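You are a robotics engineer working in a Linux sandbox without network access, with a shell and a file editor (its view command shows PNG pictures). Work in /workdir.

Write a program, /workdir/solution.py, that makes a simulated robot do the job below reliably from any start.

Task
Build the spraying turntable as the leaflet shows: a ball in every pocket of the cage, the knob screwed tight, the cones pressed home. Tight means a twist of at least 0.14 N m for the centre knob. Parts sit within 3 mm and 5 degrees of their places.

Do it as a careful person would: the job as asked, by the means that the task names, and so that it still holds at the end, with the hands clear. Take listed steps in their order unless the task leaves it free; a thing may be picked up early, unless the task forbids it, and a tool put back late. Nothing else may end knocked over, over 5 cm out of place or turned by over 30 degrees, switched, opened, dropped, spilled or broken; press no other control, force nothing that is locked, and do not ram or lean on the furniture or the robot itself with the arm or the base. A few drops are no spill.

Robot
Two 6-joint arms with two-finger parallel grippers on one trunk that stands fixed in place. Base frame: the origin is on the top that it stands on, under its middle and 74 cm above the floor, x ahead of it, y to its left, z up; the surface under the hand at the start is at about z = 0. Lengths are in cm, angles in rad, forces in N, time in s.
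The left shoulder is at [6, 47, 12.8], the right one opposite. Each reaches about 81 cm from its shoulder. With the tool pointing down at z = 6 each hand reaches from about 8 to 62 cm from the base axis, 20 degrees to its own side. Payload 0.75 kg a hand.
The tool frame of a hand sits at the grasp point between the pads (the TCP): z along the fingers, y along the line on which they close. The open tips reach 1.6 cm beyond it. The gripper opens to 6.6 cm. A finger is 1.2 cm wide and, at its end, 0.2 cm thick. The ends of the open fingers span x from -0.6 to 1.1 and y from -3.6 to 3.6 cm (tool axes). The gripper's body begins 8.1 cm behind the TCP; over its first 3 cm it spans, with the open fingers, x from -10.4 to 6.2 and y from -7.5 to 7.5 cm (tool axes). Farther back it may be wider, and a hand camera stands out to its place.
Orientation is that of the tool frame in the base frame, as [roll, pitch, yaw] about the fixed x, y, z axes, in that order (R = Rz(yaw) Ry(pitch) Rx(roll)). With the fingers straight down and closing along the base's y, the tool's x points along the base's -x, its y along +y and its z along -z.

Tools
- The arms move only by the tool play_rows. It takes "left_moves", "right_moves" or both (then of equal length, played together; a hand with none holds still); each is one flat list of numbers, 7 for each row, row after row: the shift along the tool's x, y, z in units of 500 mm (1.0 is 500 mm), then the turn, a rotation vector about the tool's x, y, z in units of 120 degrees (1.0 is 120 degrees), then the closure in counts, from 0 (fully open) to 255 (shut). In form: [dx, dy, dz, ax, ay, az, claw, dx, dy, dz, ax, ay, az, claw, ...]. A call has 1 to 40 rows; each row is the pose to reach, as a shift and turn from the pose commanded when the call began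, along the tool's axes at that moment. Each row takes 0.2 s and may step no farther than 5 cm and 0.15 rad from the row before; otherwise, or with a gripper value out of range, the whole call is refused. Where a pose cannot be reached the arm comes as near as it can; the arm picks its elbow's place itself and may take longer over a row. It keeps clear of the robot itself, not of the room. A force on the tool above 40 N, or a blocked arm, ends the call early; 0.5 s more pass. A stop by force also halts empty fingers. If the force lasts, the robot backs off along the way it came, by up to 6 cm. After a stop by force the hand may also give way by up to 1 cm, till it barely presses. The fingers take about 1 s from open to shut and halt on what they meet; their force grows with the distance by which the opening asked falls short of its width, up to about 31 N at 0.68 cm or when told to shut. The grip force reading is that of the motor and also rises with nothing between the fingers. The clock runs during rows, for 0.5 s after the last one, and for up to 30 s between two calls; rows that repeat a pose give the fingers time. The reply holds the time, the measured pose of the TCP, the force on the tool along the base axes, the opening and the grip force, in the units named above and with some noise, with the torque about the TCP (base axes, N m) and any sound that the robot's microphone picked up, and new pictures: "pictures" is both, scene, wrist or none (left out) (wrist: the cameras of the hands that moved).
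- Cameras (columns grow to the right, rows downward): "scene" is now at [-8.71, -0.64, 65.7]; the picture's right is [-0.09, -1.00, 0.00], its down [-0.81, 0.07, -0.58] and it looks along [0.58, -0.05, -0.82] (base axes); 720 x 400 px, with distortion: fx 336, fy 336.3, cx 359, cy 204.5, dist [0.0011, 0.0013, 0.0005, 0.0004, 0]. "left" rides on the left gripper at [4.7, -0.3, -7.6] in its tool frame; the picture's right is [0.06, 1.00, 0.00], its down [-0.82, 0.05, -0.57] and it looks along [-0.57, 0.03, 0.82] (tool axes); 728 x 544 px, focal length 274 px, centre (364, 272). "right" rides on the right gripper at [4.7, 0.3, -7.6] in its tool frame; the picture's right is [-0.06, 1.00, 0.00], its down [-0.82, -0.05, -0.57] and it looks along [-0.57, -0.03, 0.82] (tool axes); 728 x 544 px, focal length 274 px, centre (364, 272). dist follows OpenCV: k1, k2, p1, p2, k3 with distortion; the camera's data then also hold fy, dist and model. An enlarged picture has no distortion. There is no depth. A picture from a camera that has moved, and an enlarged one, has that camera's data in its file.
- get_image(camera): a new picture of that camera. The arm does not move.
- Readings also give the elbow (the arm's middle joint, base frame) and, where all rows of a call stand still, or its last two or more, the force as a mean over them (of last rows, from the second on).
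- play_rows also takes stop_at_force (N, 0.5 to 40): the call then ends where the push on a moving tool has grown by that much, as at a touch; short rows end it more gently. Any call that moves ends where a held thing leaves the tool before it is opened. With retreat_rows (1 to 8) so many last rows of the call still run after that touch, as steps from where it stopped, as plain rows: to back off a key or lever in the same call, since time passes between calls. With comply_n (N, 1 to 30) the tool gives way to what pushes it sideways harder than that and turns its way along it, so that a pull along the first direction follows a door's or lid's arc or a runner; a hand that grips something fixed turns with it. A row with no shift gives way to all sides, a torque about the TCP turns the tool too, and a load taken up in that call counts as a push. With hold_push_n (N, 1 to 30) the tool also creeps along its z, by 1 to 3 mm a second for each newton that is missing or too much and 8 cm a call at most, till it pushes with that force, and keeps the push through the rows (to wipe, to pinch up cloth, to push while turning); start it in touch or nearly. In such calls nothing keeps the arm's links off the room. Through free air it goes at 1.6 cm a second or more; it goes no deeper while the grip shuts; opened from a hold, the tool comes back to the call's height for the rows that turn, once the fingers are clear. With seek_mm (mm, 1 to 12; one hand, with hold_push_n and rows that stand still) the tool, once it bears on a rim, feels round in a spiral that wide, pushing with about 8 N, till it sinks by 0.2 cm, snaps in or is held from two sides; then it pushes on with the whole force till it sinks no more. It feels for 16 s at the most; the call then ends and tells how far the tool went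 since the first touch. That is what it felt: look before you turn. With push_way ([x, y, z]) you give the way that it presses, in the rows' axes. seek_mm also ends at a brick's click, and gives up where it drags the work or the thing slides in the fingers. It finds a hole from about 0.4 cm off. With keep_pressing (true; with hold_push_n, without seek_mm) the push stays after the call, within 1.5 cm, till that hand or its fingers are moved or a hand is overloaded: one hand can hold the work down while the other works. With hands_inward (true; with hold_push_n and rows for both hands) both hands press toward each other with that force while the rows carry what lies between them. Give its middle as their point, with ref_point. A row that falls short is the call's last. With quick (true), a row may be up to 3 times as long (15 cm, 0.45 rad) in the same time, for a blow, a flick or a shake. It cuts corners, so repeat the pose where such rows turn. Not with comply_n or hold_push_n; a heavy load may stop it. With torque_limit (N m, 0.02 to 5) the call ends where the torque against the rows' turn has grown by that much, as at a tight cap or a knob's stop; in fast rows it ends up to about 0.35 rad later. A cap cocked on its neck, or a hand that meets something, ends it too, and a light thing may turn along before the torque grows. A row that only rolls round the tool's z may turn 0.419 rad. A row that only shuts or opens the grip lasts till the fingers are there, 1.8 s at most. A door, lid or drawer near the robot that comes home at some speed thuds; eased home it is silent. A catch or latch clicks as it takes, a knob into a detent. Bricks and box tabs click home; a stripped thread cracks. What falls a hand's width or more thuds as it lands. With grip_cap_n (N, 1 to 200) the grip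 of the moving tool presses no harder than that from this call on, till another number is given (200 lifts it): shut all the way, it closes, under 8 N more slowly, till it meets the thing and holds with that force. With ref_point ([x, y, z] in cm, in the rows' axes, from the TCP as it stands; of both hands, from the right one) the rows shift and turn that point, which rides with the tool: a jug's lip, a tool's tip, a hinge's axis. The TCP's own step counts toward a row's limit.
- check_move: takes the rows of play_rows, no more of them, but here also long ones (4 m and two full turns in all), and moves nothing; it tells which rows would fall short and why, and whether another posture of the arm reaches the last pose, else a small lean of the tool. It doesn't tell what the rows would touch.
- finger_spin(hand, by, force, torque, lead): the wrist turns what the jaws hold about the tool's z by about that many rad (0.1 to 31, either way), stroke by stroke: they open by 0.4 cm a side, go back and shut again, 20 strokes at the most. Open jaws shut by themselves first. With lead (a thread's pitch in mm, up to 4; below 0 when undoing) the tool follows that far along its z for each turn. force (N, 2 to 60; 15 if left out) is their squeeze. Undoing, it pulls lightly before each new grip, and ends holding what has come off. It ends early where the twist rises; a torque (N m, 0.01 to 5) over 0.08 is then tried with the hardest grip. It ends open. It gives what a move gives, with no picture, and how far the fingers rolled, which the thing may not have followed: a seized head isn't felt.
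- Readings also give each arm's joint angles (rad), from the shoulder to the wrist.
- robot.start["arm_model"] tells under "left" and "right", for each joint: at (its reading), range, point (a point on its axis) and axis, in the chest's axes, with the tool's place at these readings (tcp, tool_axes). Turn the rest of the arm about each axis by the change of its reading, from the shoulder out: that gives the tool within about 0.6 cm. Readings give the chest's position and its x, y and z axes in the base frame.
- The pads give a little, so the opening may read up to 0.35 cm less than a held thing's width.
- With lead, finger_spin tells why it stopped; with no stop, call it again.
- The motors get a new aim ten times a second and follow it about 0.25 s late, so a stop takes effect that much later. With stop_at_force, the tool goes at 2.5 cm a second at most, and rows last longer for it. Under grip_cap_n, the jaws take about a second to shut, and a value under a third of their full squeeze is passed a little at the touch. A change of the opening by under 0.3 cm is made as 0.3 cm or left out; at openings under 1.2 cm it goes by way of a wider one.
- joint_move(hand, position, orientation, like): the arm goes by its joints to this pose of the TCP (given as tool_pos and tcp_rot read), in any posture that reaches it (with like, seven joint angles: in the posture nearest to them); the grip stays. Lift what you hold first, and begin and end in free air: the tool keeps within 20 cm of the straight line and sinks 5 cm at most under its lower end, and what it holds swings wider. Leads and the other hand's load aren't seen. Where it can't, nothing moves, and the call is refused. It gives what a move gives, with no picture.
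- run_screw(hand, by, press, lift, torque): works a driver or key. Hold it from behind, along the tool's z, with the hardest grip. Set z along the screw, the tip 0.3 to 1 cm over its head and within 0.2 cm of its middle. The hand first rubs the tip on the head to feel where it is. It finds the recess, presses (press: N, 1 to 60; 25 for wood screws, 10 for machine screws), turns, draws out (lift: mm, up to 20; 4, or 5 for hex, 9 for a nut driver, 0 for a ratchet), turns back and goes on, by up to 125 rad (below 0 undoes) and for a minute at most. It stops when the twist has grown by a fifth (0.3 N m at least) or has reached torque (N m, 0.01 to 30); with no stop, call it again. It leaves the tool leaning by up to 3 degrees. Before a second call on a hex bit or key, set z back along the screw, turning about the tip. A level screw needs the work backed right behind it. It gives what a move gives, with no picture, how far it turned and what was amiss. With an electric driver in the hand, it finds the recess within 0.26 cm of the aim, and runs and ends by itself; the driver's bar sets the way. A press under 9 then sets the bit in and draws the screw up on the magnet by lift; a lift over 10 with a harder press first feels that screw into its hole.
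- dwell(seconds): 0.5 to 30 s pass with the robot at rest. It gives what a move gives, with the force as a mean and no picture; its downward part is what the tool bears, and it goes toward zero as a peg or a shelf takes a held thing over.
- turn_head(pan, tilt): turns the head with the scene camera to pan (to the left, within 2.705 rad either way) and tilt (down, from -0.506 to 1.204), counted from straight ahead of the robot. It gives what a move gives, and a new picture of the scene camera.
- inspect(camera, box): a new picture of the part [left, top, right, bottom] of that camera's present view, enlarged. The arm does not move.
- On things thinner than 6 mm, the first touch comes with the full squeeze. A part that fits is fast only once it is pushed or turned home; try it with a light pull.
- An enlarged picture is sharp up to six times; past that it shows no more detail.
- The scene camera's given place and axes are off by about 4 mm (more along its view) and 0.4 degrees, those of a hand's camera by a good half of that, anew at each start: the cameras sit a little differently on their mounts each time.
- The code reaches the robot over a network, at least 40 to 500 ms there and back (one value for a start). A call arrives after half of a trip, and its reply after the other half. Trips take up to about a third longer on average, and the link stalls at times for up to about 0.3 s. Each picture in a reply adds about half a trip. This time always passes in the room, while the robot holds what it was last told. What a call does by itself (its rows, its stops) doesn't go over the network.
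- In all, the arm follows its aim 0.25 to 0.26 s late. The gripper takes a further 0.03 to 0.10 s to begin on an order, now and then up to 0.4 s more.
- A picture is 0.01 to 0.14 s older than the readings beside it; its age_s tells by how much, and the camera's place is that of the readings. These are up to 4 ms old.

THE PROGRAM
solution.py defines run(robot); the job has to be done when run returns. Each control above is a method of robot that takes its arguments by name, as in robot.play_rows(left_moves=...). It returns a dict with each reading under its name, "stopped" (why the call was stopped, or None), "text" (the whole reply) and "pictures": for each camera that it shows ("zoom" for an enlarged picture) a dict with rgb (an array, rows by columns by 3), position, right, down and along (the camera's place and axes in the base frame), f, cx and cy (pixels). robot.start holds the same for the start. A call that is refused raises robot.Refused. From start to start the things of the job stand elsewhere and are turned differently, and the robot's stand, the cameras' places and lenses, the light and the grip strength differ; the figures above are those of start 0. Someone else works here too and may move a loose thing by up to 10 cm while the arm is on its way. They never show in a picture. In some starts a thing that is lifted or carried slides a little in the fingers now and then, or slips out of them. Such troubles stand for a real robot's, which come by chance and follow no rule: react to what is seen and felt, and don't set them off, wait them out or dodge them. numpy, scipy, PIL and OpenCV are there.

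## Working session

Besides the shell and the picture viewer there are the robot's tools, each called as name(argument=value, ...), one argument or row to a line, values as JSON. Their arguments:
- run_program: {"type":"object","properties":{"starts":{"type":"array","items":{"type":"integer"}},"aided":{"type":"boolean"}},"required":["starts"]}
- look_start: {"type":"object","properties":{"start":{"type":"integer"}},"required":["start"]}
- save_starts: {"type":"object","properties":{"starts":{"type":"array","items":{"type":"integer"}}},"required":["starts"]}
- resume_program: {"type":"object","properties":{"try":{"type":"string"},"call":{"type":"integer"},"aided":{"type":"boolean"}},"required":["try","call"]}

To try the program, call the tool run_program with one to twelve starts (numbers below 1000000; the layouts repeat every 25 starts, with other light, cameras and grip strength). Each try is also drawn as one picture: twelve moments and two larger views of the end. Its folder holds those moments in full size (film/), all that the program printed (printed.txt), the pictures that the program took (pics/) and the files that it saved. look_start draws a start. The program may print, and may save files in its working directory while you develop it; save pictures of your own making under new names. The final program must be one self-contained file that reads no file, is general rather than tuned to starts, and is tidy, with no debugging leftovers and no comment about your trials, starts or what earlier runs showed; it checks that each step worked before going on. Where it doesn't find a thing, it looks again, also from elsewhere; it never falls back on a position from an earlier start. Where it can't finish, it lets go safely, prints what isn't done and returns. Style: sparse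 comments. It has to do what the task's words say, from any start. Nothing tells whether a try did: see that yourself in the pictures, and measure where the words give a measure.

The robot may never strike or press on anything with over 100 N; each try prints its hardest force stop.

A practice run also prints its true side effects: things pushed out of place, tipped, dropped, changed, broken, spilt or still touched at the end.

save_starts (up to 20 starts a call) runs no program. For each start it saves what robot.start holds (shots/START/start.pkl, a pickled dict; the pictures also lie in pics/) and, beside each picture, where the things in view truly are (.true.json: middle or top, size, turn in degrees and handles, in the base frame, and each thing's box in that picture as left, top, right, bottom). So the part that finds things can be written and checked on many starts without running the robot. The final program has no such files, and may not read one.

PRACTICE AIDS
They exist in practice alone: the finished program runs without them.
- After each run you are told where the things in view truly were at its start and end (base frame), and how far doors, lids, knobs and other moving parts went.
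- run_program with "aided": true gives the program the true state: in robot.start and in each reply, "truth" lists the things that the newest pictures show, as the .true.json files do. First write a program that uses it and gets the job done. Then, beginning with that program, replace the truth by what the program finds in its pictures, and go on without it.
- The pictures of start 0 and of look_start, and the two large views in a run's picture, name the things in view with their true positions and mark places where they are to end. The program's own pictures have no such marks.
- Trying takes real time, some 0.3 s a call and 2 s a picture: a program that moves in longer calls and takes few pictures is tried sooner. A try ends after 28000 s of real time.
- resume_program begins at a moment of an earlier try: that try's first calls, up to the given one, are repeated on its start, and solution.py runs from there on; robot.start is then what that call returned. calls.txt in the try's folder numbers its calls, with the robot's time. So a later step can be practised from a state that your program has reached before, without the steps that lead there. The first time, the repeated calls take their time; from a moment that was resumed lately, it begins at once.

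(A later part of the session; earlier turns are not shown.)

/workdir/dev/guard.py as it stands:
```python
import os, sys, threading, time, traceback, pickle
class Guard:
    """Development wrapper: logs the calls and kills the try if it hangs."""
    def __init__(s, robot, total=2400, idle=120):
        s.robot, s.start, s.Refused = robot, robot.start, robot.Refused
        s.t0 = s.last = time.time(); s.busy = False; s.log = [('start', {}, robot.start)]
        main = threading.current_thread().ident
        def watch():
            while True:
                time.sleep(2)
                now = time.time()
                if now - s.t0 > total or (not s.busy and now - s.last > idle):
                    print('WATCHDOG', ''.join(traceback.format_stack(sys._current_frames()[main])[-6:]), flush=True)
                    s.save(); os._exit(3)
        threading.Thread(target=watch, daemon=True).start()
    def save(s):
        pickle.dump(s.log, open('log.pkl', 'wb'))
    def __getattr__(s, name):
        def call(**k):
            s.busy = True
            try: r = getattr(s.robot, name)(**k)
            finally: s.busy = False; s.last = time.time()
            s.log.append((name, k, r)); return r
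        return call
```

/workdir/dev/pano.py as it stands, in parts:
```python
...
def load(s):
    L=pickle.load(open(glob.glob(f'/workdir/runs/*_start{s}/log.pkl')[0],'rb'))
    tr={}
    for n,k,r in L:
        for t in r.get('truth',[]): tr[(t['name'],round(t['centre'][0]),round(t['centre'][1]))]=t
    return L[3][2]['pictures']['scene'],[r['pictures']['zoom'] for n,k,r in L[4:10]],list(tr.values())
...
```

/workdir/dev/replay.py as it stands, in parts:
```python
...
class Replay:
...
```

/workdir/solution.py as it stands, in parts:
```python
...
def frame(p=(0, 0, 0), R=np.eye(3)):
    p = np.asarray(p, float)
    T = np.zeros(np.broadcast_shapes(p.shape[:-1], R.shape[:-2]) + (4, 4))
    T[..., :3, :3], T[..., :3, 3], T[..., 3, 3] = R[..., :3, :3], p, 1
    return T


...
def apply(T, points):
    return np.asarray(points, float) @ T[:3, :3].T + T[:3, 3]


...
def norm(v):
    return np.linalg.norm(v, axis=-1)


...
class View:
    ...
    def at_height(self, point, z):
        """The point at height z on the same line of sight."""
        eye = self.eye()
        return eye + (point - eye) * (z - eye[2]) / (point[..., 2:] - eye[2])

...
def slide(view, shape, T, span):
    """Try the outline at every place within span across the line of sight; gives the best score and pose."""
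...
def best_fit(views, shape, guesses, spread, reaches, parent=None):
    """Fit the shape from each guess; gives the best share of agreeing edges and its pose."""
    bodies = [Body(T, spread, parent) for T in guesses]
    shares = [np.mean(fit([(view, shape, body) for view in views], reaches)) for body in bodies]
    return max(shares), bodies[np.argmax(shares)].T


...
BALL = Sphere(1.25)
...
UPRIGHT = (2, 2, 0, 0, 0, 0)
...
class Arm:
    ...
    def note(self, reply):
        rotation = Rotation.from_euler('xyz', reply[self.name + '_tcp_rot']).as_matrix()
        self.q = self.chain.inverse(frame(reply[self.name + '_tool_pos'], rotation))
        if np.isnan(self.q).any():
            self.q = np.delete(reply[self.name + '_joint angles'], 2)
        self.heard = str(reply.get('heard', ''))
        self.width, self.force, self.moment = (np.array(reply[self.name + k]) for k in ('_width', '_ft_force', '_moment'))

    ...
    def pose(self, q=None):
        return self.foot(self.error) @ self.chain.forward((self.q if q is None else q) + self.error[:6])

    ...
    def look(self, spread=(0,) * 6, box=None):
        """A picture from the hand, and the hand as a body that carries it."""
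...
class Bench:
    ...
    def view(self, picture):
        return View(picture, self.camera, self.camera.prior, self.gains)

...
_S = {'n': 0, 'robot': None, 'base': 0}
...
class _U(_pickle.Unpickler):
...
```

```bash
cd /workdir && cat dev/build.py dev/lg.sh dev/tr.py dev/x1.py; ls dev; cat dev/tail.py 2>/dev/null | head -150
```

```text
import sys,glob,re
mode=sys.argv[1]
lines=[l for f in sorted(glob.glob('/workdir/src/[a-z]_*.py')) for l in open(f).read().splitlines(True)]
lines=[l for l in lines if not re.match(r'from [a-z]_\w+ import',l)]
if mode=='final':
    s=''.join(l for l in lines if not l.rstrip().endswith('#dev'))
    s=re.sub(r'\n{4,}','\n\n\n',s).rstrip()+'\n'
else:
    s=''.join(lines)+open('/workdir/dev/tail.py').read()
    if len(sys.argv)>2: s+=open(sys.argv[2]).read()
compile(s,'solution.py','exec'); open('/workdir/solution.py','w').write(s)
#!/bin/bash
# usage: lg.sh run_start from to [egrep -v pattern]
awk -v a=${2:-0} -v b=${3:-99999} '$1>=a && $1<=b' /workdir/runs/$(echo $1 | sed 's/_/_start/')/log.txt | grep -vE "${4:-route|learn|calibrate|settle|arrive}" | sed -e 's/  */ /g' -e 's/\[ /[/g' -e 's/ \]/]/g' | cut -c1-${W:-170}
"""usage: tr.py run_start from to side [name]: calls, tool pose, truth of the nearest such thing"""
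import sys,pickle,numpy as np
from scipy.spatial.transform import Rotation
np.set_printoptions(precision=1,suppress=True)
L=pickle.load(open('/workdir/runs/%s/log.pkl'%sys.argv[1].replace('_','_start'),'rb')); a,b=int(sys.argv[2]),int(sys.argv[3]); side=sys.argv[4]; name=sys.argv[5] if len(sys.argv)>5 else ''
off=int(sys.argv[6]) if len(sys.argv)>6 else 0
p=None
for i,(n,k,r) in enumerate(L):
    i+=off
    if side+'_tool_pos' in r: p=np.array(r[side+'_tool_pos'])
    if a<=i<=b:
        T=r.get('truth') or []; T=T['things'] if isinstance(T,dict) else T
        c=sorted([t for t in T if name in t['name'] and 'block' not in t['name'] and 'board' not in t['name']],key=lambda t:np.linalg.norm(t['centre']-p))[:1]
        m=k.get(side+'_moves')
        print(i,n[:5],len(m)//7 if m else '',r.get('clock',''),p,r.get(side+'_width',''),r.get(side+'_ft_force',''),[(t['centre'],t.get('tilt')) for t in c],r.get('heard',''),(r.get('stopped') or '')[:50])
def _trial(robot):
    job=Job(robot); job.survey(); b=job.bench; seat=STUD*Z
    arm=job.plan(KNOBS,job.seats(seat))[0]; job.calibrate(arm); job.arms=[arm]
    arm=job.fetch(KNOBS,job.seats(seat)); job.carry(arm,job.seats(seat),1.8)
    def tk():
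        return [(t['centre'][2],t['yaw'],t['tilt']) for t in robot.log[-1][2]['truth'] if t['name']=='centre knob']
    for f,tilt in [(1,0),(4,0),(8,0),(12,0),(1,0),(4,0),(8,0),(4,0.035),(4,0.07),(4,0)]:
        arm.roll(-STROKE); tool=job.aim(arm,seat)
        knob=tool@arm.held; tool=frame(knob[:3,3],about(X,tilt)@knob[:3,:3])@inv(arm.held)
        arm.settle(shifted(tool,0.8*Z),0.2,0.3,2); arm.settle(shifted(tool,0.3*Z),0.06,0.15,5)
        arm.go(shifted(tool,-0.1*Z),0.5); arm.press(tool,f)
        m0=arm.miss(tool)*10; F=arm.force[2]; t0=tk(); z0=arm.pose()[2,3]; jam=None; zs=[]
        for i in range(17):
            if i<4: ok=arm.roll(arm.command[5]+0.1) and arm.torque()<0.17
            else: ok=arm.roll(min(arm.command[5]+0.8,STROKE),0.2,torque_limit=0.12)
            zs.append(round((arm.pose()[2,3]-z0)*10,1))
            if not ok: jam=(round(arm.q[5]+STROKE,2),round(arm.torque(),2)); break
            if arm.command[5]>STROKE-0.01: break
        low=arm.pose(); t1=tk(); arm.press(low,-5); rise=-arm.miss(low)[2]*10
        say('RESULT f',f,'tilt',tilt,'miss',m0,'F',F,'jam',jam,'rise',rise,t0,t1,[float(z) for z in zs])
        if rise<3.5:
            arm.press(low,-2); arm.roll(-STROKE-0.5,0.3); arm.press(low,-5); say('   off?',-arm.miss(low)[2]*10,tk())
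            if -arm.miss(low)[2]<0.35:
                arm.press(low,0); arm.grip(5); arm.roll(0); arm.grip(0); arm.press(low,-2); arm.roll(-STROKE-0.5,0.3); arm.press(low,-5); say('   off2?',-arm.miss(low)[2]*10,tk())
        arm.go(shifted(low,1.8*Z))
__pycache__
an1.py
an10.py
an2.py
an3.py
an4.py
an5.py
an6.py
an7.py
an8.py
an9.py
build.py
cmds.py
ed.py
guard.py
join.py
kin.py
lg.sh
lib0.py
m1.png
m2.png
m3.png
m4.png
mont.py
pano.py
poses.pkl
replay.py
shapes.py
t_aim.py
t_ball.py
t_cam.py
t_find.py
t_ortho.py
tail.py
tr.py
vis.py
x1.py
x_head.py
x_peck.py

# ---- development hooks
import sys as _sys, pickle as _pickle, time as _time, traceback as _tb, os as _os, io as _io
_sys.path.insert(0, '/workdir/dev')
from guard import Guard as _Guard
np.set_printoptions(suppress=True, precision=2, linewidth=250)
_S = {'n': 0, 'robot': None, 'base': 0}
def _calls(): return _S['base'] + len(_S['robot'].log) - 1 if _S['robot'] else 0
def say(*a):
    with open('log.txt', 'a') as f:
        print('%d' % _calls(), *[('%.2f' % x if isinstance(x, float) else ' '.join(str(x).split())) for x in a], file=f)
def show(name, view, items):
    im = np.clip(view.rgb, 0, 255).astype(np.uint8)[..., ::-1].copy()
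    for shape, body in items:
        for u in outline(view, shape, body)[1]:
            cv2.circle(im, tuple(int(x * 16) for x in u), 9, (0, 0, 255), -1, cv2.LINE_AA, 4)
    _S['n'] += 1
    _os.makedirs('seen', exist_ok=True); cv2.imwrite('seen/%03d_%d_%s.jpg' % (_calls(), _S['n'] % 10, name), im, [1, 92])
_KINDS = {k: v for k, v in globals().items() if isinstance(v, (Kind, Shape, Sphere))}
class _P(_pickle.Pickler):
    def persistent_id(s, o):
        if o is _S['robot']: return 'robot'
        if isinstance(o, type) and o.__module__ == __name__: return 'class ' + o.__name__
        for k, v in _KINDS.items():
            if o is v: return k
class _U(_pickle.Unpickler):
    def persistent_load(s, k): return _S['robot'] if k == 'robot' else globals()[k.split()[-1]]
def mark(job, name):
    say('=====', name, 'clock', [r['clock'] for _, _, r in _S['robot'].log if 'clock' in r][-1], 'real', _time.time() - _S['robot'].t0)
    _os.makedirs('state', exist_ok=True)
    with open('state/%d.pkl' % _calls(), 'wb') as f: _P(f).dump(job)
def _load(path):
    _S['base'] = int(_os.path.basename(path)[:-4])
    return _U(open(path, 'rb')).load()
_run = run
def run(robot):
    robot = _S['robot'] = _Guard(robot, total=4500, idle=120)
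    try:
        if '_trial' in globals(): _trial(robot)
        else: _run(robot)
    except Exception:
        say(_tb.format_exc()); print(_tb.format_exc()[-900:])
    finally:
        say('end real', _time.time() - robot.t0)
        _pickle.dump([(n, k, {a: ({c: {x: y for x, y in p.items() if x != 'rgb'} for c, p in b.items()} if a == 'pictures' else b) for a, b in r.items()}) for n, k, r in robot.log], open('log.pkl', 'wb'))
```

```bash
cd /workdir && cp -r src src_bak2 && W=220 dev/lg.sh 027_3 410 430 "xxxx"; python3 dev/tr.py 027_3 414 428 right cone; echo; W=200 dev/lg.sh 027_8 170 184 "xxxx"; python3 dev/tr.py 027_8 174 184 left "steel ball"; ls runs/027_start8/seen | head -100 | tr '\n' ' '
```

```text
411 press 6 [3.4 3.3 13.2] [-0.25 0.1 0.1] [-0.07 1.74 -3.23 1.44 4.34 3.28] 2.46 
412 press 9 [0.7 0.5 15.1] [-0.35 0.19 0.1] [0.2 2.07 -3.42 1.52 4.38 5.51] 2.46 
413 press 12 [0.2 -0.2 17.6] [-0.24 0.17 0.18] [0.77 1.84 -3.3 -0.33 4.11 9.69] 2.46 
414 press 15 [1.5 2.6 18.6] [0.03 0.56 3.44] [0.45 -5.19 -2.87 0.34 3.39 8.76] 2.46 snap
415 press 0 [4.2 6.7 2.2] [-0.07 0.09 3.37] [0.29 2.01 -3.11 -0.14 3.68 8.49] 2.46 
417 ===== cone clock 621.60 real 647.18
417 plan cone 7.03 right [65.09 -29.85 2.15] lean 1.10 False
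417 route right [64.2 -34.41 6.43] 0.82 [-0.01 0.83 1.08 0.89 1.19 -2.01]
418 arrive right [-13.79 -54.6 111.33 -6.5 -53.39 -32.41] [-1. 1. -1. 1. 1. -1.] [0. 18.74 5.83 41.06 17.05 -0.] None [0. -1.17 -0.63 0.28 0.03 -0.]
419 cone seen 0.95 [-0.08 -0.01 0.] [-0.02 -0.92 -0.38] [0. -0.92 -0.38]
422 settle [-2.24 -1. -3.25] [-0.52 -2.72 13.25 -2.76 -4.74 -1.33]
423 settle [-15.28 -1.73 -20.28] [-0.29 -14.18 86.37 2.85 -21.43 -9.35]
424 settle [-14.79 -2.44 -19.82] [-0.54 -12.67 78.62 -5.84 -17.68 2.83]
425 grip 0.0 [-0.15 1.89 2.36]
425 SETBACK the cone is not in the fingers 
425 ===== round clock 636.20 real 656.35
428 route right [36. -45. 34.] 0.75 [0.11 -0.11 1.32 -0.08 1.96 0.08]
429 arrive right [22.39 -29.27 40.58 -21.43 1.15 56.03] [1. -1. -1. -1. 1. 1.] [0. 20.12 4.4 38.39 16.13 0.] None [0. -0.62 -0.55 -0.02 0.01 -0.]
414 play_ 5 616.5 [31.  -7.9  7.6] 2.46 [1.5, 2.6, 18.6] [([30.2, -7.6, 7.6], 2)] snap 
415 play_ 9 618.9 [31.  -7.9  7.6] 2.46 [4.2, 6.7, 2.2] [([30.3, -7.5, 7.6], 2)]  
416 play_ 1 620.0 [30.9 -7.8  7.6] 4.44 [1.7, 3.6, -0.3] [([30.3, -7.5, 7.6], 2)]  
417 play_ 5 621.6 [30.9 -7.9 12.6] 4.44 [-0.2, -0.7, -5.1] [([30.3, -7.5, 7.6], 2)]  
418 play_ 19 626.2 [ 64.5 -31.9   5.8] 4.44 [-14.6, 1.2, 0.6] [([65.1, -32.2, 1.1], 112)]  
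419 get_i   [ 64.5 -31.9   5.8]   [([65.1, -32.2, 1.1], 112)]  
420 play_ 5 628.1 [ 65.4 -29.8   3.2] 4.44 [1.8, -0.8, 2.8] [([65.1, -32.1, 1.2], 108)]  
421 play_ 7 630.1 [ 64.3 -30.6   1.7] 4.44 [11.2, 0.5, -2.3] [([65.2, -32.2, 1.3], 90)]  
422 play_ 4 631.5 [ 64.3 -30.7   1.3] 4.44 [-6.3, -0.2, 3.0] [([65.2, -32.2, 1.3], 90)]  
423 play_ 5 633.0 [ 65.6 -30.6   2.9] 4.44 [0.2, -0.4, -0.3] [([67.4, -31.6, 1.3], 90)]  
424 play_ 6 634.8 [ 65.5 -30.5   2.8] 4.44 [13.9, 0.7, -2.9] [([67.4, -31.6, 1.3], 90)]  
425 play_ 1 636.2 [ 65.6 -30.5   3. ] 0.0 [11.8, -0.2, -1.8] [([72.8, -30.3, 1.3], 90)]  
426 play_ 3 637.4 [ 66.9 -29.4   5.1] 0.0 [-14.7, -0.6, 1.7] [([72.5, -30.4, 1.3], 90)]  
427 play_ 1 638.4 [ 66.9 -29.4   5.1] 1.2 [-14.0, -1.1, 1.6] [([72.5, -30.4, 1.3], 90)]  
428 play_ 8 640.6 [ 68.  -28.2  10.2] 1.2 [-6.4, -0.5, -3.6] [([72.5, -30.4, 1.3], 90)]  

170 settle [0.26 -0.75 4.21] [-0.76 -5.52 -2.34 3.27 1.28 -1.7]
171 settle [-0.49 1.2 -3.88] [-0.7 -4.91 22.34 1. -13.15 -2.45]
172 ball down [0.39 0.93 -0.49]
174 ===== ball clock 291.20 real 218.03
174 plan ball 9.84 left [41.48 21.59 1.25] lean 0.50 False
174 route left [43.42 21.59 7.3] 0.00 [0.51 0.7 1.1 0.21 1.75 -2.63]
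175 arrive left [1. -5.67 -1.19 -3.42 -1.79 -0.84] [-1. -1. 1. 1. 1. -1.] [0. 14.76 16. 38.97 28.13 -0.] None [0. -0.9 -0.42 0.08 0.17 -0.]
176 ball seen 0.567674 0.07 [0.86 0. 1.1]
179 SETBACK the left arm stopped in row 1 (left hand): the held thing left the tool; the commanded pose is now the measured one 
179 ===== round clock 303.50 real 224.40
182 route left [36. 50. 32.] 0.00 [-0.08 -0.17 1.45 -0.03 1.84 -0.08]
183 arrive left [16.55 17.91 4.47 -13.82 -0.85 8.85] [-1. -1. 1. -1. 1. 1.] [0. 15.19 16.09 38.38 27.44 -0.] None [0. -0.59 -0.59 -0.01 -0.02 -0.]
174 play_ 5 291.2 [36.5 -5.9  8.8] 3.64 [-7.0, 11.0, -1.6] [([36.5, -5.6, 2.7], 14)]  
175 play_ 34 298.9 [43.1 21.3  6.6] 4.34 [12.9, -6.5, -2.3] [([41.3, 21.5, 1.3], 0)]  
176 get_i   [43.1 21.3  6.6]   [([41.3, 21.5, 1.3], 0)]  
177 play_ 4 300.8 [42.6 21.4  4. ] 4.34 [1.4, -0.3, 2.6] [([41.3, 21.5, 1.3], 0)]  
178 play_ 3 302.2 [42.6 21.3  2.8] 4.34 [-1.8, 2.0, 2.0] [([41.3, 21.5, 1.3], 0)]  
179 play_ 1 303.5 [42.6 21.3  2.8] 0.0 [0.8, 0.9, 2.3] [([31.9, 20.7, 1.3], 71)]  stopped in row 1 (left hand): the held thing left 
180 play_ 2 304.7 [42.6 21.3  2.8] 0.0 [1.9, -0.9, -0.4] [([36.5, 3.7, 2.7], 41)]  
181 play_ 1 305.8 [42.6 21.3  2.8] 1.2 [-2.4, 0.9, -1.0] [([36.5, 3.7, 2.7], 41)]  
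182 play_ 10 308.6 [42.6 21.2 10.4] 1.2 [2.1, -0.2, -4.1] [([36.5, 3.7, 2.7], 41)] thud, thud 
183 play_ 26 314.5 [35.5 50.2 32.6] 1.2 [6.4, 1.1, 3.2] [([31.9, 5.3, 2.7], 23)]  
184 turn_  315.8 [35.5 50.2 32.6] 1.2 [6.2, 0.7, 3.6] [([31.9, 5.3, 2.7], 23)]  
010_1_seats.jpg 010_2_survey.jpg 013_3_cal.jpg 015_4_cal.jpg 017_5_cal.jpg 019_6_cal.jpg 021_7_cal.jpg 023_8_cal.jpg 025_9_cal.jpg 029_0_cal.jpg 031_1_cal.jpg 033_2_cal.jpg 035_3_cal.jpg 037_4_cal.jpg 039_5_cal.jpg 041_6_cal.jpg 044_7_take.jpg 054_8_aim.jpg 054_9_aim.jpg 078_0_seats.jpg 078_1_survey.jpg 080_2_take.jpg 087_3_aim.jpg 087_4_aim.jpg 093_5_take.jpg 100_6_aim.jpg 100_7_aim.jpg 107_8_take.jpg 114_0_aim.jpg 114_9_aim.jpg 120_1_take.jpg 127_2_aim.jpg 127_3_aim.jpg 133_4_take.jpg 140_5_aim.jpg 140_6_aim.jpg 147_7_take.jpg 154_8_aim.jpg 154_9_aim.jpg 160_0_take.jpg 167_1_aim.jpg 167_2_aim.jpg 176_3_take.jpg 191_4_seats.jpg 191_5_survey.jpg 193_6_search.jpg 196_7_search.jpg 198_8_search.jpg 200_9_search.jpg 203_0_search.jpg 205_1_search.jpg 207_2_search.jpg 210_3_search.jpg 212_4_search.jpg 214_5_search.jpg 217_6_search.jpg 219_7_take.jpg 234_8_seats.jpg 234_9_survey.jpg 236_0_search.jpg 239_1_search.jpg 241_2_search.jpg 243_3_search.jpg 246_4_search.jpg 248_5_take.jpg 258_6_seats.jpg 258_7_survey.jpg 260_8_search.jpg 263_9_search.jpg 265_0_search.jpg 267_1_search.jpg 270_2_search.jpg 272_3_take.jpg 282_4_seats.jpg 282_5_survey.jpg 284_6_search.jpg 287_7_search.jpg 289_8_search.jpg 291_9_search.jpg 294_0_search.jpg 296_1_search.jpg 298_2_search.jpg 301_3_search.jpg 303_4_search.jpg 305_5_search.jpg 308_6_search.jpg 310_7_take.jpg 325_8_seats.jpg 325_9_survey.jpg 327_0_search.jpg 330_1_search.jpg 332_2_search.jpg 334_3_search.jpg 337_4_search.jpg 339_5_search.jpg 341_6_search.jpg 344_7_search.jpg 346_8_search.jpg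 348_9_search.jpg 351_0_search.jpg 
```

View /workdir/runs/027_start8/seen/176_3_take.jpg

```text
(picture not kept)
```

```bash
cd /workdir && python3 - <<'E'
import pickle,numpy as np
L=pickle.load(open('runs/027_start3/log.pkl','rb'))
for i in range(416,430):
    n,k,r=L[i]
    print(i,n,r.get('right_joint angles'),r.get('right_tool_pos'),r.get('right_tcp_rot'),r.get('right_ft_force'))
    t=r['text']; 
    import re
    print('   ',t[:260].replace('\n',' | '))
    if 'right_moves' in k: print('    last row',np.round(np.array(k['right_moves'][-7:])*[50,50,50,2.094,2.094,2.094,1],3))
print(L[0][2]['arm_model']['right'] if 'arm_model' in L[0][2] else L[0][2].keys())
E
```

```text
416 play_rows [1.037, 0.456, 0.0, 1.442, -0.079, 1.274, 1.225] [30.92, -7.84, 7.59] [-3.087, 0.059, 2.977] [1.7, 3.6, -0.3]
    clock: 620.0 | left_tool_pos: [35.72, 49.87, 32.32] | left_tcp_rot: [-3.063, -0.018, 3.134] | left_ft_force: [-0.2, 0.6, 0.7] | left_mean force: [0.4, 0.08, 0.02] | left_moment: [-0.03, 0.0, -0.01] | left_width: 4.44 | left_grasp_force: 0.0 | left_joint angles: [-0.145, -0.13
    last row [ 0.  0.  0. -0.  0.  0. 84.]
417 play_rows [1.037, 0.412, 0.0, 1.34, -0.077, 1.419, 1.215] [30.94, -7.86, 12.58] [-3.087, 0.061, 2.977] [-0.2, -0.7, -5.1]
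    clock: 621.6 | left_tool_pos: [35.71, 49.87, 32.32] | left_tcp_rot: [-3.063, -0.018, 3.134] | left_ft_force: [0.8, -0.4, 0.0] | left_moment: [0.02, -0.02, -0.02] | left_width: 4.44 | left_grasp_force: 0.0 | left_joint angles: [-0.145, -0.138, 0.0, 1.408, 0.079, 1.901, -0.12
    last row [-4.140e-01 -2.160e-01 -5.897e+00 -1.900e-02 -5.000e-03  6.000e-03
  8.400e+01]
418 play_rows [0.005, 0.881, 0.0, 0.97, 0.89, 1.244, -1.977] [64.5, -31.94, 5.78] [-2.805, 0.796, -1.298] [-14.6, 1.2, 0.6]
    clock: 626.2 | left_tool_pos: [35.71, 49.87, 32.33] | left_tcp_rot: [-3.063, -0.018, 3.134] | left_ft_force: [-0.1, 0.3, -0.2] | left_moment: [0.0, 0.0, 0.01] | left_width: 4.44 | left_grasp_force: 0.1 | left_joint angles: [-0.145, -0.138, 0.0, 1.408, 0.079, 1.901, -0.127] | 
    last row [-36.858 -18.05   10.709  -0.631  -0.78   -1.708  84.   ]
419 get_image None None None None
    taken
420 play_rows [0.047, 0.935, 0.0, 0.955, 0.908, 1.166, -1.99] [65.36, -29.78, 3.23] [-2.778, 0.785, -1.297] [1.8, -0.8, 2.8]
    clock: 628.1 | left_tool_pos: [35.71, 49.87, 32.33] | left_tcp_rot: [-3.063, -0.018, 3.134] | left_ft_force: [0.7, -0.5, -0.3] | left_moment: [-0.01, 0.0, 0.01] | left_width: 4.44 | left_grasp_force: 0.0 | left_joint angles: [-0.145, -0.138, 0.0, 1.408, 0.079, 1.901, -0.127
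    last row [8.030e-01 2.920e-01 3.689e+00 2.200e-02 1.000e-02 5.000e-03 8.400e+01]
421 play_rows [0.035, 0.902, 0.0, 1.073, 0.935, 1.105, -2.056] [64.32, -30.58, 1.66] [-2.782, 0.782, -1.323] [11.2, 0.5, -2.3]
    clock: 630.1 | left_tool_pos: [35.71, 49.87, 32.33] | left_tcp_rot: [-3.063, -0.018, 3.134] | left_ft_force: [0.5, 0.5, 0.0] | left_moment: [0.02, 0.0, -0.04] | left_width: 4.44 | left_grasp_force: 0.2 | left_joint angles: [-0.145, -0.138, 0.0, 1.408, 0.079, 1.901, -0.127] | 
    last row [ 8.63e-01  7.30e-01 -6.66e-01  2.60e-02  1.70e-02  3.00e-03  8.40e+01]
422 play_rows [0.035, 0.908, 0.0, 1.075, 0.93, 1.101, -2.051] [64.29, -30.67, 1.27] [-2.794, 0.779, -1.334] [-6.3, -0.2, 3.0]
    clock: 631.5 | left_tool_pos: [35.71, 49.87, 32.33] | left_tcp_rot: [-3.063, -0.018, 3.134] | left_ft_force: [0.6, -0.6, -0.4] | left_moment: [-0.01, -0.02, 0.02] | left_width: 4.44 | left_grasp_force: 0.0 | left_joint angles: [-0.145, -0.138, 0.0, 1.408, 0.079, 1.901, -0.1
    last row [ 9.89e-01  6.72e-01  8.85e-01 -1.90e-02  4.00e-03  1.90e-02  8.40e+01]
423 play_rows [0.035, 0.918, 0.0, 1.0, 0.923, 1.119, -2.04] [65.61, -30.58, 2.89] [-2.731, 0.77, -1.281] [0.2, -0.4, -0.3]
    clock: 633.0 | left_tool_pos: [35.71, 49.85, 32.35] | left_tcp_rot: [-3.063, -0.018, 3.134] | left_ft_force: [-0.3, 0.4, -0.2] | left_moment: [-0.02, -0.01, -0.02] | left_width: 4.44 | left_grasp_force: 0.1 | left_joint angles: [-0.145, -0.138, 0.0, 1.408, 0.079, 1.901, -0.
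    last row [-1.665e+00 -2.127e+00 -1.442e+00  4.300e-02 -8.000e-03 -5.400e-02
  8.400e+01]
424 play_rows [0.035, 0.918, 0.0, 1.007, 0.932, 1.115, -2.054] [65.55, -30.5, 2.84] [-2.723, 0.773, -1.273] [13.9, 0.7, -2.9]
    clock: 634.8 | left_tool_pos: [35.71, 49.85, 32.35] | left_tcp_rot: [-3.063, -0.018, 3.134] | left_ft_force: [0.6, 0.9, -0.7] | left_moment: [0.04, 0.03, -0.01] | left_width: 4.44 | left_grasp_force: 0.1 | left_joint angles: [-0.145, -0.138, 0.0, 1.408, 0.079, 1.901, -0.127
    last row [-2.69e-01 -1.86e-01 -2.06e-01  6.00e-03 -4.00e-03 -4.00e-03  8.40e+01]
425 play_rows [0.035, 0.915, 0.0, 1.009, 0.934, 1.114, -2.051] [65.62, -30.52, 3.03] [-2.721, 0.775, -1.276] [11.8, -0.2, -1.8]
    clock: 636.2 | left_tool_pos: [35.71, 49.85, 32.35] | left_tcp_rot: [-3.063, -0.018, 3.134] | left_ft_force: [0.8, -0.4, -0.1] | left_mean force: [0.48, 0.04, 0.1] | left_moment: [0.01, 0.03, 0.01] | left_width: 4.44 | left_grasp_force: 0.1 | left_joint angles: [-0.145, -0.14
    last row [  0.   0.   0.  -0.   0.   0. 255.]
426 play_rows [0.047, 0.948, 0.0, 0.887, 0.934, 1.162, -2.011] [66.87, -29.4, 5.06] [-2.672, 0.785, -1.217] [-14.7, -0.6, 1.7]
    clock: 637.4 | left_tool_pos: [35.71, 49.85, 32.35] | left_tcp_rot: [-3.063, -0.018, 3.134] | left_ft_force: [0.7, 0.5, 0.4] | left_moment: [-0.02, 0.0, -0.03] | left_width: 4.44 | left_grasp_force: 0.0 | left_joint angles: [-0.145, -0.14, 0.0, 1.408, 0.079, 1.901, -0.127] | 
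    last row [-1.614e+00 -1.399e+00  4.390e-01 -5.000e-03 -3.700e-02 -2.200e-02
  2.550e+02]
427 play_rows [0.047, 0.949, 0.0, 0.883, 0.934, 1.162, -2.009] [66.91, -29.39, 5.09] [-2.672, 0.785, -1.218] [-14.0, -1.1, 1.6]
    clock: 638.4 | left_tool_pos: [35.71, 49.85, 32.35] | left_tcp_rot: [-3.063, -0.018, 3.134] | left_ft_force: [0.4, 0.7, 0.7] | left_mean force: [0.21, 0.03, -0.21] | left_moment: [0.03, -0.02, -0.04] | left_width: 4.44 | left_grasp_force: 0.0 | left_joint angles: [-0.145, -0.
    last row [ -0.   0.   0.   0.   0.  -0. 208.]
428 play_rows [0.059, 0.99, 0.0, 0.644, 0.901, 1.292, -1.855] [68.03, -28.23, 10.17] [-2.655, 0.805, -1.181] [-6.4, -0.5, -3.6]
    clock: 640.6 | left_tool_pos: [35.71, 49.84, 32.35] | left_tcp_rot: [-3.063, -0.018, 3.134] | left_ft_force: [-0.3, -0.3, 0.6] | left_moment: [0.0, 0.0, -0.01] | left_width: 4.44 | left_grasp_force: 0.1 | left_joint angles: [-0.145, -0.14, 0.0, 1.408, 0.079, 1.901, -0.127] | 
    last row [-5.004e+00 -3.160e+00 -2.955e+00  1.100e-02 -2.200e-02 -3.200e-02
  2.080e+02]
429 play_rows [0.093, -0.077, 0.0, 1.276, -0.063, 1.965, 0.019] [37.12, -45.29, 34.14] [-3.082, -0.019, -3.093] [-1.7, 1.1, -5.3]
    clock: 644.8 | left_tool_pos: [35.71, 49.84, 32.36] | left_tcp_rot: [-3.063, -0.018, 3.134] | left_ft_force: [0.7, 0.8, -0.2] | left_moment: [-0.02, -0.02, -0.01] | left_width: 4.44 | left_grasp_force: 0.0 | left_joint angles: [-0.145, -0.14, 0.0, 1.408, 0.079, 1.901, -0.12
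    last row [-14.165  21.229 -33.562   0.448   1.01    1.558 208.   ]
{'at': [1.0924, 0.56269, 0.0, 0.69377, 0.00087, 1.90258, 1.08664], 'range': [[-3.05433, 3.05433], [-1.81514, 1.22173], [0.0, 0.0], [0.03491, 3.10669], [-3.05433, 3.05433], [-1.8326, 2.19911], [-3.05433, 3.05433]], 'point': [[6.0, -47.0, -4.8], [6.0, -47.0, 0.0], [6.0, -47.0, 0.0], [15.69, -28.32, 22.2], [24.45, -11.44, 28.38], [28.82, -2.99, 31.47], [28.73, -3.15, 21.0]], 'axis': [[0.0, 0.0, 1.0], [-0.8877, 0.4604, 0.0], [0.0, 0.0, 0.0], [-0.8877, 0.4604, 0.0], [0.4379, 0.8442, 0.3092], [-0.8878, 0.4602, 0.0008], [-0.0088, -0.0152, -0.9998]], 'slides': [False, False, False, False, False, False, False], 'tcp': [28.66, -3.3, 11.5], 'tool_axes': [[-1.0, -0.0051, 0.008], [-0.0052, 0.9999, -0.0152], [-0.008, -0.0152, -0.9999]]}
```

```bash
cd /workdir && grep -E "arrive right|=====|running|twist" runs/027_start3/log.txt | sed -e 's/  */ /g' | cut -c1-95 | awk '$1>180 && $1<440'
```

```text
186 ===== round clock 277.90 real 201.34
196 ===== the platter on the balls clock 285.10 real 213.24
197 arrive right [ 4.13 10.46 7.16 -0.59 -7.77 5.22] [ 1. -1. 1. 1. -1. -1.] [ 0. 14.84 14.92 3
203 arrive right [-3.13 -7.84 11.68 0.31 -8.27 6.74] [ 1. 1. -1. 1. 1. 1.] [ 0. 14.07 13.91 32.
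215 ===== round clock 315.20 real 238.46
217 arrive right [ 1.8 -0.68 9. 1.75 -1.55 -0.7 ] [-1. -1. 1. -1. 1. -1.] [ 0. 14.07 13.91 32.1
225 ===== the knob screwed tight clock 321.20 real 248.58
226 arrive right [ -4.61 -1.77 -12. -0.26 -1.05 -4.29] [ 1. 1. -1. 1. -1. -1.] [ 0. 14.13 12.66
232 arrive right [-0.47 -5.55 3.1 -0.25 1.29 2.28] [ 1. -1. 1. 1. -1. 1.] [ 0. 14.36 14.27 32.0
257 running 0.08 [31.96 -1.19 8.98]
265 running 0.06 [31.99 -1.27 8.82]
273 running 0.03 [32. -1.13 8.95]
281 running 0.05 [31.95 -1.19 9. ]
289 running 0.02 [31.94 -1.18 8.98]
297 running 0.07 [31.97 -1.09 9.05]
307 twist -0.57 0.07
309 twist -0.54 0.24
311 twist -0.50 0.21
313 twist -0.46 0.10
315 twist -0.42 0.16
317 twist -0.38 0.20
319 twist -0.35 0.28
321 twist -0.30 0.28
323 twist -0.26 0.30
325 twist -0.23 0.24
327 twist -0.20 0.43
330 ===== round clock 484.00 real 476.16
331 arrive right [ 21.93 -37.12 55.81 -15.71 3.19 50.6 ] [-1. -1. 1. -1. 1. 1.] [ 0. 14.36 14.2
339 ===== the cones pressed home clock 489.00 real 486.31
339 ===== cone clock 489.00 real 486.31
340 arrive right [ 6.55 -43.49 72.21 43.02 -51.13 -24.18] [-1. 1. 1. 1. -1. -1.] [ 0. 15.49 12.
342 arrive right [ 6.76 -21.62 42.85 42.31 -41.08 -29.43] [ 1. 1. -1. 1. -1. 1.] [ 0. 16.66 10.
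351 arrive right [ 3.29 27.32 -9.81 -36.52 20.48 59.25] [ 1. 1. -1. -1. -1. 1.] [ 0. 17.92 9.08
366 ===== cone clock 533.50 real 541.43
367 arrive right [ 23.47 -38.65 51.42 -18.23 -2.48 55.55] [-1. -1. -1. 1. 1. 1.] [ 0. 17.92 9.0
378 ===== cone clock 558.30 real 567.48
380 arrive right [ 11.7 -19.9 43.89 -37.96 -13.54 68.14] [ 1. 1. 1. 1. -1. 1.] [ 0. 18.87 7.59 
389 arrive right [ 4.23 35.17 -39.76 31.82 29.12 -8.98] [ 1. 1. -1. -1. 1. -1.] [ 0. 19.96 6.02
405 ===== cone clock 602.30 real 623.73
406 arrive right [ 6.02 18. 2.09 0.77 1.22 41.34] [-1. -1. -0.66 1. -1. -1. ] [ 0. 19.96 6.02 4
417 ===== cone clock 621.60 real 647.18
418 arrive right [-13.79 -54.6 111.33 -6.5 -53.39 -32.41] [-1. 1. -1. 1. 1. -1.] [ 0. 18.74 5.8
425 ===== round clock 636.20 real 656.35
429 arrive right [ 22.39 -29.27 40.58 -21.43 1.15 56.03] [ 1. -1. -1. -1. 1. 1.] [ 0. 20.12 4.4
437 ===== the cones pressed home clock 645.80 real 669.17
437 ===== cone clock 645.80 real 669.17
438 arrive right [ -8.47 -32.61 81.02 -14.44 -41.86 21.29] [ 1. 1. 1. 1. -1. 1.] [ 0. 20.83 3.2
```

```bash
cd /workdir && ls runs | tail -8; grep -hE "RESULT|off" runs/029*/log.txt runs/030*/log.txt | cut -c1-230; grep -h "ball seen" runs/027*/log.txt | sed 's/  */ /g' | head -40; cat dev/replay.py
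```

```text
026_start8
027_start12
027_start3
027_start8
028_start12
029_start12
030_start12
030_start5
56 RESULT f 1 tilt 0 miss [0.03 0.15 0.95] F 4.90 jam None rise 0.20 [(8.4, 118.0, 0)] [(8.3, -170.0, 0)] [0.0, -0.0, -0.1, -0.1, -0.3, -0.7, -0.8, -1.1, -1.3, -1.5]
59 Traceback (most recent call last): File "solution.py", line 1712, in run if '_trial' in globals(): _trial(robot) ~~~~~~^^^^^^^ File "solution.py", line 1740, in _trial arm.press(low,-2); arm.roll(-STROKE-0.5,0.3); arm.press(low
75 ball seen 0.545138 0.31 [-0.08 -0.32 -0. ]
88 ball seen 0.47954383 0.43 [-0.13 -0.63 0. ]
101 ball seen 0.5560842 0.81 [-0.11 -0.02 -0. ]
115 ball seen 0.5549541 0.42 [-0.03 -0.29 -0. ]
128 ball seen 0.5243526 0.67 [-0.14 0. 0. ]
143 ball seen 0.5518935 0.67 [-0.1 0.12 0. ]
156 ball seen 0.5468762 0.66 [-0.07 -0.02 0. ]
170 ball seen 0.5421091 0.47 [ 0.05 -0.47 0. ]
75 ball seen 0.5987177 0.56 [-0.02 0.06 -0. ]
88 ball seen 0.5303828 0.49 [ 0.09 0.27 -0. ]
103 ball seen 0.5542108 0.74 [-0.07 0.02 0. ]
116 ball seen 0.51143813 0.43 [ 0.39 -0.28 0. ]
129 ball seen 0.51177853 0.46 [ 0.35 -0.3 0. ]
144 ball seen 0.66464674 0.84 [ 0.04 -0.03 0. ]
161 ball seen 0.560397 0.54 [ 0.03 -0.15 0. ]
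174 ball seen 0.49600422 0.63 [-0.17 -0.19 0. ]
80 ball seen 0.5486138 0.44 [ 0.13 -0.42 0. ]
93 ball seen 0.5162476 0.44 [ 0.15 -0.56 0. ]
107 ball seen 0.4800718 0.30 [-0.08 -0.56 0. ]
120 ball seen 0.54802734 0.50 [0.09 0.05 0. ]
133 ball seen 0.5145788 0.67 [0.13 0.03 0. ]
147 ball seen 0.59056616 0.64 [-0.01 -0.06 0. ]
160 ball seen 0.5167055 0.75 [ 0.1 -0.01 0. ]
176 ball seen 0.567674 0.07 [0.86 0. 1.1 ]
219 ball seen 0.5668204 0.53 [ 0.05 -0.31 0. ]
248 ball seen 0.354105 0.29 [ 0.41 0.61 -0. ]
272 ball seen 0.34748793 0.14 [ 1.04 1.08 -0. ]
310 ball seen 0.580841 0.42 [ 0.03 -0.42 0. ]
353 ball seen 0.5830279 0.43 [ 0.11 -0.39 -0. ]
396 ball seen 0.56177926 0.46 [ 0.03 -0.45 0. ]
600 ball seen 0.42447314 0.26 [ 0.72 -0.92 0. ]
639 ball seen 0.3519382 0.16 [0.24 1.65 0. ]
"""Offline replay of a try's replies (pictures from pics/)."""
import pickle,glob,os,cv2,numpy as np
class Replay:
    class Refused(Exception): pass
    def __init__(s,run,at=0):
        s.L=pickle.load(open(run+'/log.pkl','rb')); s.run=run; s.k=at
        nums=sorted({int(os.path.basename(f).split('_')[0]) for f in glob.glob(run+'/pics/*.png')})
        s.off=0
        withp=[i for i,(n,k,r) in enumerate(s.L) if r.get('pictures') and i>0]
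        s.num=dict(zip(withp[::-1],nums[::-1])); s.num[0]=0
        s.start=s.reply(0)
    def reply(s,i):
        r=dict(s.L[i][2]); P={}
        for c,p in (r.get('pictures') or {}).items():
            f=s.run+'/pics/%03d_%s.png'%(s.num.get(i,0),c)
            if os.path.exists(f): P[c]=dict(p,rgb=cv2.imread(f)[...,::-1].copy())
        r['pictures']=P; return r
    def __getattr__(s,name):
        def call(**k):
            s.k+=1
            assert s.L[s.k][0]==name,(s.k,s.L[s.k][0],name)
            return s.reply(s.k)
        return call
```

```bash
cd /workdir && python3 dev/build.py dev && cp solution.py dev/sol_dev.py && cat > dev/t_ballh.py <<'E'
import sys,glob,os,re,pickle
sys.path.insert(0,'/workdir/dev'); os.chdir('/tmp')
import numpy as np, sol_dev as S
from replay import Replay
from sol_dev import *
np.set_printoptions(precision=2,suppress=True,linewidth=200)
for run in sys.argv[1:]:
    run='/workdir/runs/'+run; R=Replay(run); S._S['robot']=R
    states=sorted(int(os.path.basename(f)[:-4]) for f in glob.glob(run+'/state/*.pkl'))
    for l in open(run+'/log.txt'):
        if 'ball seen' not in l: continue
        n=int(l.split()[0]); st=max(s for s in states if s<n)
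        job=S._U(open(run+'/state/%d.pkl'%st,'rb')).load()
        name=R.L[n][1]['camera']; arm=[a for a in job.arms if a.name==name][0]
        arm.note(R.L[n-1][2]); R.k=n-1; view,hand=arm.look()
        T=R.L[n][2]['truth']; T=T['things'] if isinstance(T,dict) else T
        tip=apply(arm.pose(),4*Z)
        c=min([np.array(t['centre']) for t in T if 'steel ball' in t['name']] or [tip],key=lambda c:norm(c-tip))
        out=[]
        for z in (1.25,2.2):
            sc,G=slide(view,BALL,frame(view.at_height(c,z)),1.5)
            G=frame(view.at_height(G[:3,3],z))
            s0,F0=best_fit([view],BALL,[G],UPRIGHT,(2.5,2))
            s1,F1=best_fit([view],BALL,[G],(2,2,1,0,0,0),(5,3,2,2))
            out.append('z%.2f sc %.2f fixed %.2f free %.2f %s'%(z,sc,s0,s1,F1[:3,3]-c))
        print(n,name[0],c,' | '.join(out))
E
python3 dev/t_ballh.py 027_start3 027_start8 027_start12
```

```text
75 l [45.4 13.4  2.5] z1.25 sc 0.60 fixed 0.67 free 0.70 [ 0.09 -0.42 -1.34] | z2.20 sc 0.60 fixed 0.60 free 0.85 [ 0.02 -0.06 -0.69]
88 l [47.1 28.1  2.2] z1.25 sc 0.58 fixed 0.64 free 0.64 [ 0.11 -0.32 -0.81] | z2.20 sc 0.53 fixed 0.37 free 0.48 [ 0.25 -0.64 -0.52]
103 l [53.9 25.1  1.3] z1.25 sc 0.55 fixed 0.71 free 0.74 [-0.01  0.04 -0.19] | z2.20 sc 0.48 fixed 0.42 free 0.57 [0.19 0.46 0.59]
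116 l [50.9 37.7  1.3] z1.25 sc 0.51 fixed 0.46 free 0.42 [-0.35  0.04  0.33] | z2.20 sc 0.49 fixed 0.42 free 0.46 [-0.37  0.32  0.56]
129 l [43.4 37.8  1.3] z1.25 sc 0.51 fixed 0.40 free 0.32 [ 0.3  -0.07 -0.25] | z2.20 sc 0.52 fixed 0.57 free 0.43 [ 0.44 -0.    0.83]
144 r [49.1  2.7  1.3] z1.25 sc 0.67 fixed 0.86 free 0.84 [ 0.05  0.04 -0.08] | z2.20 sc 0.54 fixed 0.44 free 0.47 [-0.87 -0.16  0.68]
161 l [33.1 37.5  1.3] z1.25 sc 0.56 fixed 0.54 free 0.85 [ 0.13  0.02 -0.82] | z2.20 sc 0.53 fixed 0.55 free 0.53 [-0.54 -0.23  0.85]
174 l [63.  30.2  1.3] z1.25 sc 0.50 fixed 0.57 free 0.60 [-0.12 -0.05 -0.2 ] | z2.20 sc 0.47 fixed 0.47 free 0.42 [-0.3  -0.31  0.37]
80 l [44.9  5.9  1.3] z1.25 sc 0.55 fixed 0.39 free 0.60 [ 0.37 -0.48 -0.44] | z2.20 sc 0.53 fixed 0.46 free 0.61 [ 0.17 -0.21  0.65]
93 l [57.7 33.8  1.3] z1.25 sc 0.52 fixed 0.58 free 0.56 [ 0.41 -0.4  -0.22] | z2.20 sc 0.50 fixed 0.47 free 0.44 [-0.15  0.55  0.74]
107 l [57.3 41.4  1.3] z1.25 sc 0.48 fixed 0.43 free 0.44 [ 0.36 -0.39 -0.3 ] | z2.20 sc 0.49 fixed 0.45 free 0.45 [-0.33  0.47  0.9 ]
120 l [40.1 12.1  1.3] z1.25 sc 0.53 fixed 0.47 free 0.69 [ 0.32  0.15 -0.42] | z2.20 sc 0.52 fixed 0.33 free 0.39 [-0.04 -0.14  0.56]
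133 l [43.8 39.3  1.3] z1.25 sc 0.51 fixed 0.67 free 0.67 [ 0.22  0.15 -0.08] | z2.20 sc 0.49 fixed 0.28 free 0.33 [-0.37  0.06  1.1 ]
147 l [35.3 41.8  1.3] z1.25 sc 0.56 fixed 0.64 free 0.61 [ 0.2   0.12 -0.11] | z2.20 sc 0.52 fixed 0.51 free 0.55 [-0.23  0.06  0.53]
160 l [30.4 39.5  1.3] z1.25 sc 0.52 fixed 0.75 free 0.77 [ 0.24  0.05 -0.09] | z2.20 sc 0.50 fixed 0.39 free 0.42 [-0.14 -0.46  0.91]
176 l [41.3 21.5  1.3] z1.25 sc 0.56 fixed 0.71 free 0.72 [0.1  0.05 0.01] | z2.20 sc 0.40 fixed 0.30 free 0.36 [0.88 0.29 0.75]
219 l [31.9  5.3  2.7] z1.25 sc 0.24 fixed 0.22 free 0.28 [-5.06 -8.62 -1.28] | z2.20 sc 0.27 fixed 0.28 free 0.28 [-3.81 -5.11 -0.4 ]
248 l [36.5  3.7  2.7] z1.25 sc 0.25 fixed 0.12 free 0.22 [-2.51 -1.91 -1.52] | z2.20 sc 0.26 fixed 0.25 free 0.22 [-1.63 -0.16 -0.54]
272 l [36.5  3.7  2.7] z1.25 sc 0.29 fixed 0.19 free 0.19 [-2.31 -1.85 -1.44] | z2.20 sc 0.28 fixed 0.19 free 0.19 [-1.5  -0.35 -0.59]
310 l [31.9  5.3  2.7] z1.25 sc 0.28 fixed 0.22 free 0.22 [-4.69 -8.78 -1.5 ] | z2.20 sc 0.28 fixed 0.19 free 0.19 [-2.69 -2.58 -0.51]
353 l [31.9  5.3  2.7] z1.25 sc 0.23 fixed 0.16 free 0.16 [-1.24 -3.64 -1.26] | z2.20 sc 0.25 fixed 0.22 free 0.25 [-3.99 -5.73 -0.33]
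396 l [31.9  5.3  2.7] z1.25 sc 0.23 fixed 0.19 free 0.19 [-1.61 -5.17 -1.36] | z2.20 sc 0.25 fixed 0.22 free 0.28 [-4.12 -5.7  -0.28]
600 r [27.6 -5.6  2.7] z1.25 sc 0.30 fixed 0.28 free 0.28 [ 0.73  4.93 -1.52] | z2.20 sc 0.29 fixed 0.22 free 0.31 [ 0.37  2.46 -0.59]
639 l [31.9  5.3  2.7] z1.25 sc 0.28 fixed 0.19 free 0.19 [-3.88 -6.56 -1.33] | z2.20 sc 0.32 fixed 0.19 free 0.19 [-2.3  -2.15 -0.35]
75 l [54.3 33.4  1.3] z1.25 sc 0.54 fixed 0.36 free 0.41 [ 0.01 -0.19  0.27] | z2.20 sc 0.53 fixed 0.51 free 0.63 [-0.18  0.02  0.48]
88 l [54.7 39.1  1.3] z1.25 sc 0.48 fixed 0.46 free 0.50 [-0.09  0.13  0.24] | z2.20 sc 0.50 fixed 0.45 free 0.49 [-0.27  0.25  0.73]
101 l [38.8 16.5  2.5] z1.25 sc 0.50 fixed 0.48 free 0.58 [ 0.5  -0.13 -1.53] | z2.20 sc 0.55 fixed 0.81 free 0.81 [-0.01  0.13 -0.11]
115 l [40.2 25.3  2.2] z1.25 sc 0.59 fixed 0.61 free 0.70 [ 0.43 -0.15 -1.2 ] | z2.20 sc 0.56 fixed 0.67 free 0.83 [ 0.1   0.09 -0.26]
128 l [42.7 36.3  1.3] z1.25 sc 0.52 fixed 0.56 free 0.53 [-0.1  -0.06  0.  ] | z2.20 sc 0.50 fixed 0.49 free 0.39 [-0.36 -0.16  0.63]
143 l [31.4 22.5  1.3] z1.25 sc 0.55 fixed 0.67 free 0.71 [ 0.01  0.18 -0.1 ] | z2.20 sc 0.50 fixed 0.55 free 0.47 [-0.39 -0.01  0.62]
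156 l [27.2 37.1  1.3] z1.25 sc 0.52 fixed 0.49 free 0.49 [-0.15  0.14  0.06] | z2.20 sc 0.50 fixed 0.34 free 0.30 [-0.24  0.1   0.5 ]
170 l [44.5  8.5  1.3] z1.25 sc 0.55 fixed 0.44 free 0.50 [ 0.05 -0.4  -0.12] | z2.20 sc 0.52 fixed 0.38 free 0.33 [-0.25  0.06  0.96]
```

```bash
cd /workdir && python3 dev/mont.py dev/m1.png 3 0.55 runs/027_start8/seen/010_2_survey.jpg runs/027_start8/seen/219_7_take.jpg runs/027_start8/seen/248_5_take.jpg runs/027_start8/seen/310_7_take.jpg runs/027_start8/seen/600_*take.jpg runs/027_start8/seen/639_*take.jpg; cat dev/mont.py; grep -E "plan ball|search" runs/027_start8/log.txt | awk '$1>190' | sed 's/  */ /g' | grep plan | cut -c1-100
```

```text
import sys,cv2,numpy as np
def mont(files,cols,out,scale=1):
    ims=[cv2.imread(f) if isinstance(f,str) else f for f in files]
    if scale!=1: ims=[cv2.resize(i,None,fx=scale,fy=scale,interpolation=cv2.INTER_AREA if scale<1 else cv2.INTER_CUBIC) for i in ims]
    h=max(i.shape[0] for i in ims);w=max(i.shape[1] for i in ims)
    rows=(len(ims)+cols-1)//cols
    M=np.zeros((rows*h,cols*w,3),np.uint8)
    for k,i in enumerate(ims):
        M[k//cols*h:k//cols*h+i.shape[0],k%cols*w:k%cols*w+i.shape[1]]=i
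    cv2.imwrite(out,M)
if __name__=='__main__':
    mont(sys.argv[4:],int(sys.argv[2]),sys.argv[1],float(sys.argv[3]))
217 plan ball 3.97 left [44.14 53.5 2.75] lean 0.00 False
246 plan ball 3.99 left [43.5 30.57 2.35] lean 0.00 False
270 plan ball 9.99 left [43.49 30.58 2.35] lean 0.00 False
308 plan ball 9.97 left [44.27 53.44 2.75] lean 0.00 False
351 plan ball 3.97 left [44.28 57.89 2.75] lean 0.00 False
394 plan ball 9.97 left [44.58 57.7 2.75] lean 0.00 False
598 plan ball 30.86 right [ 27.15 -29.68 1.25] lean 0.00 False
637 plan ball 3.97 left [44.08 50.31 2.75] lean 0.00 False
```

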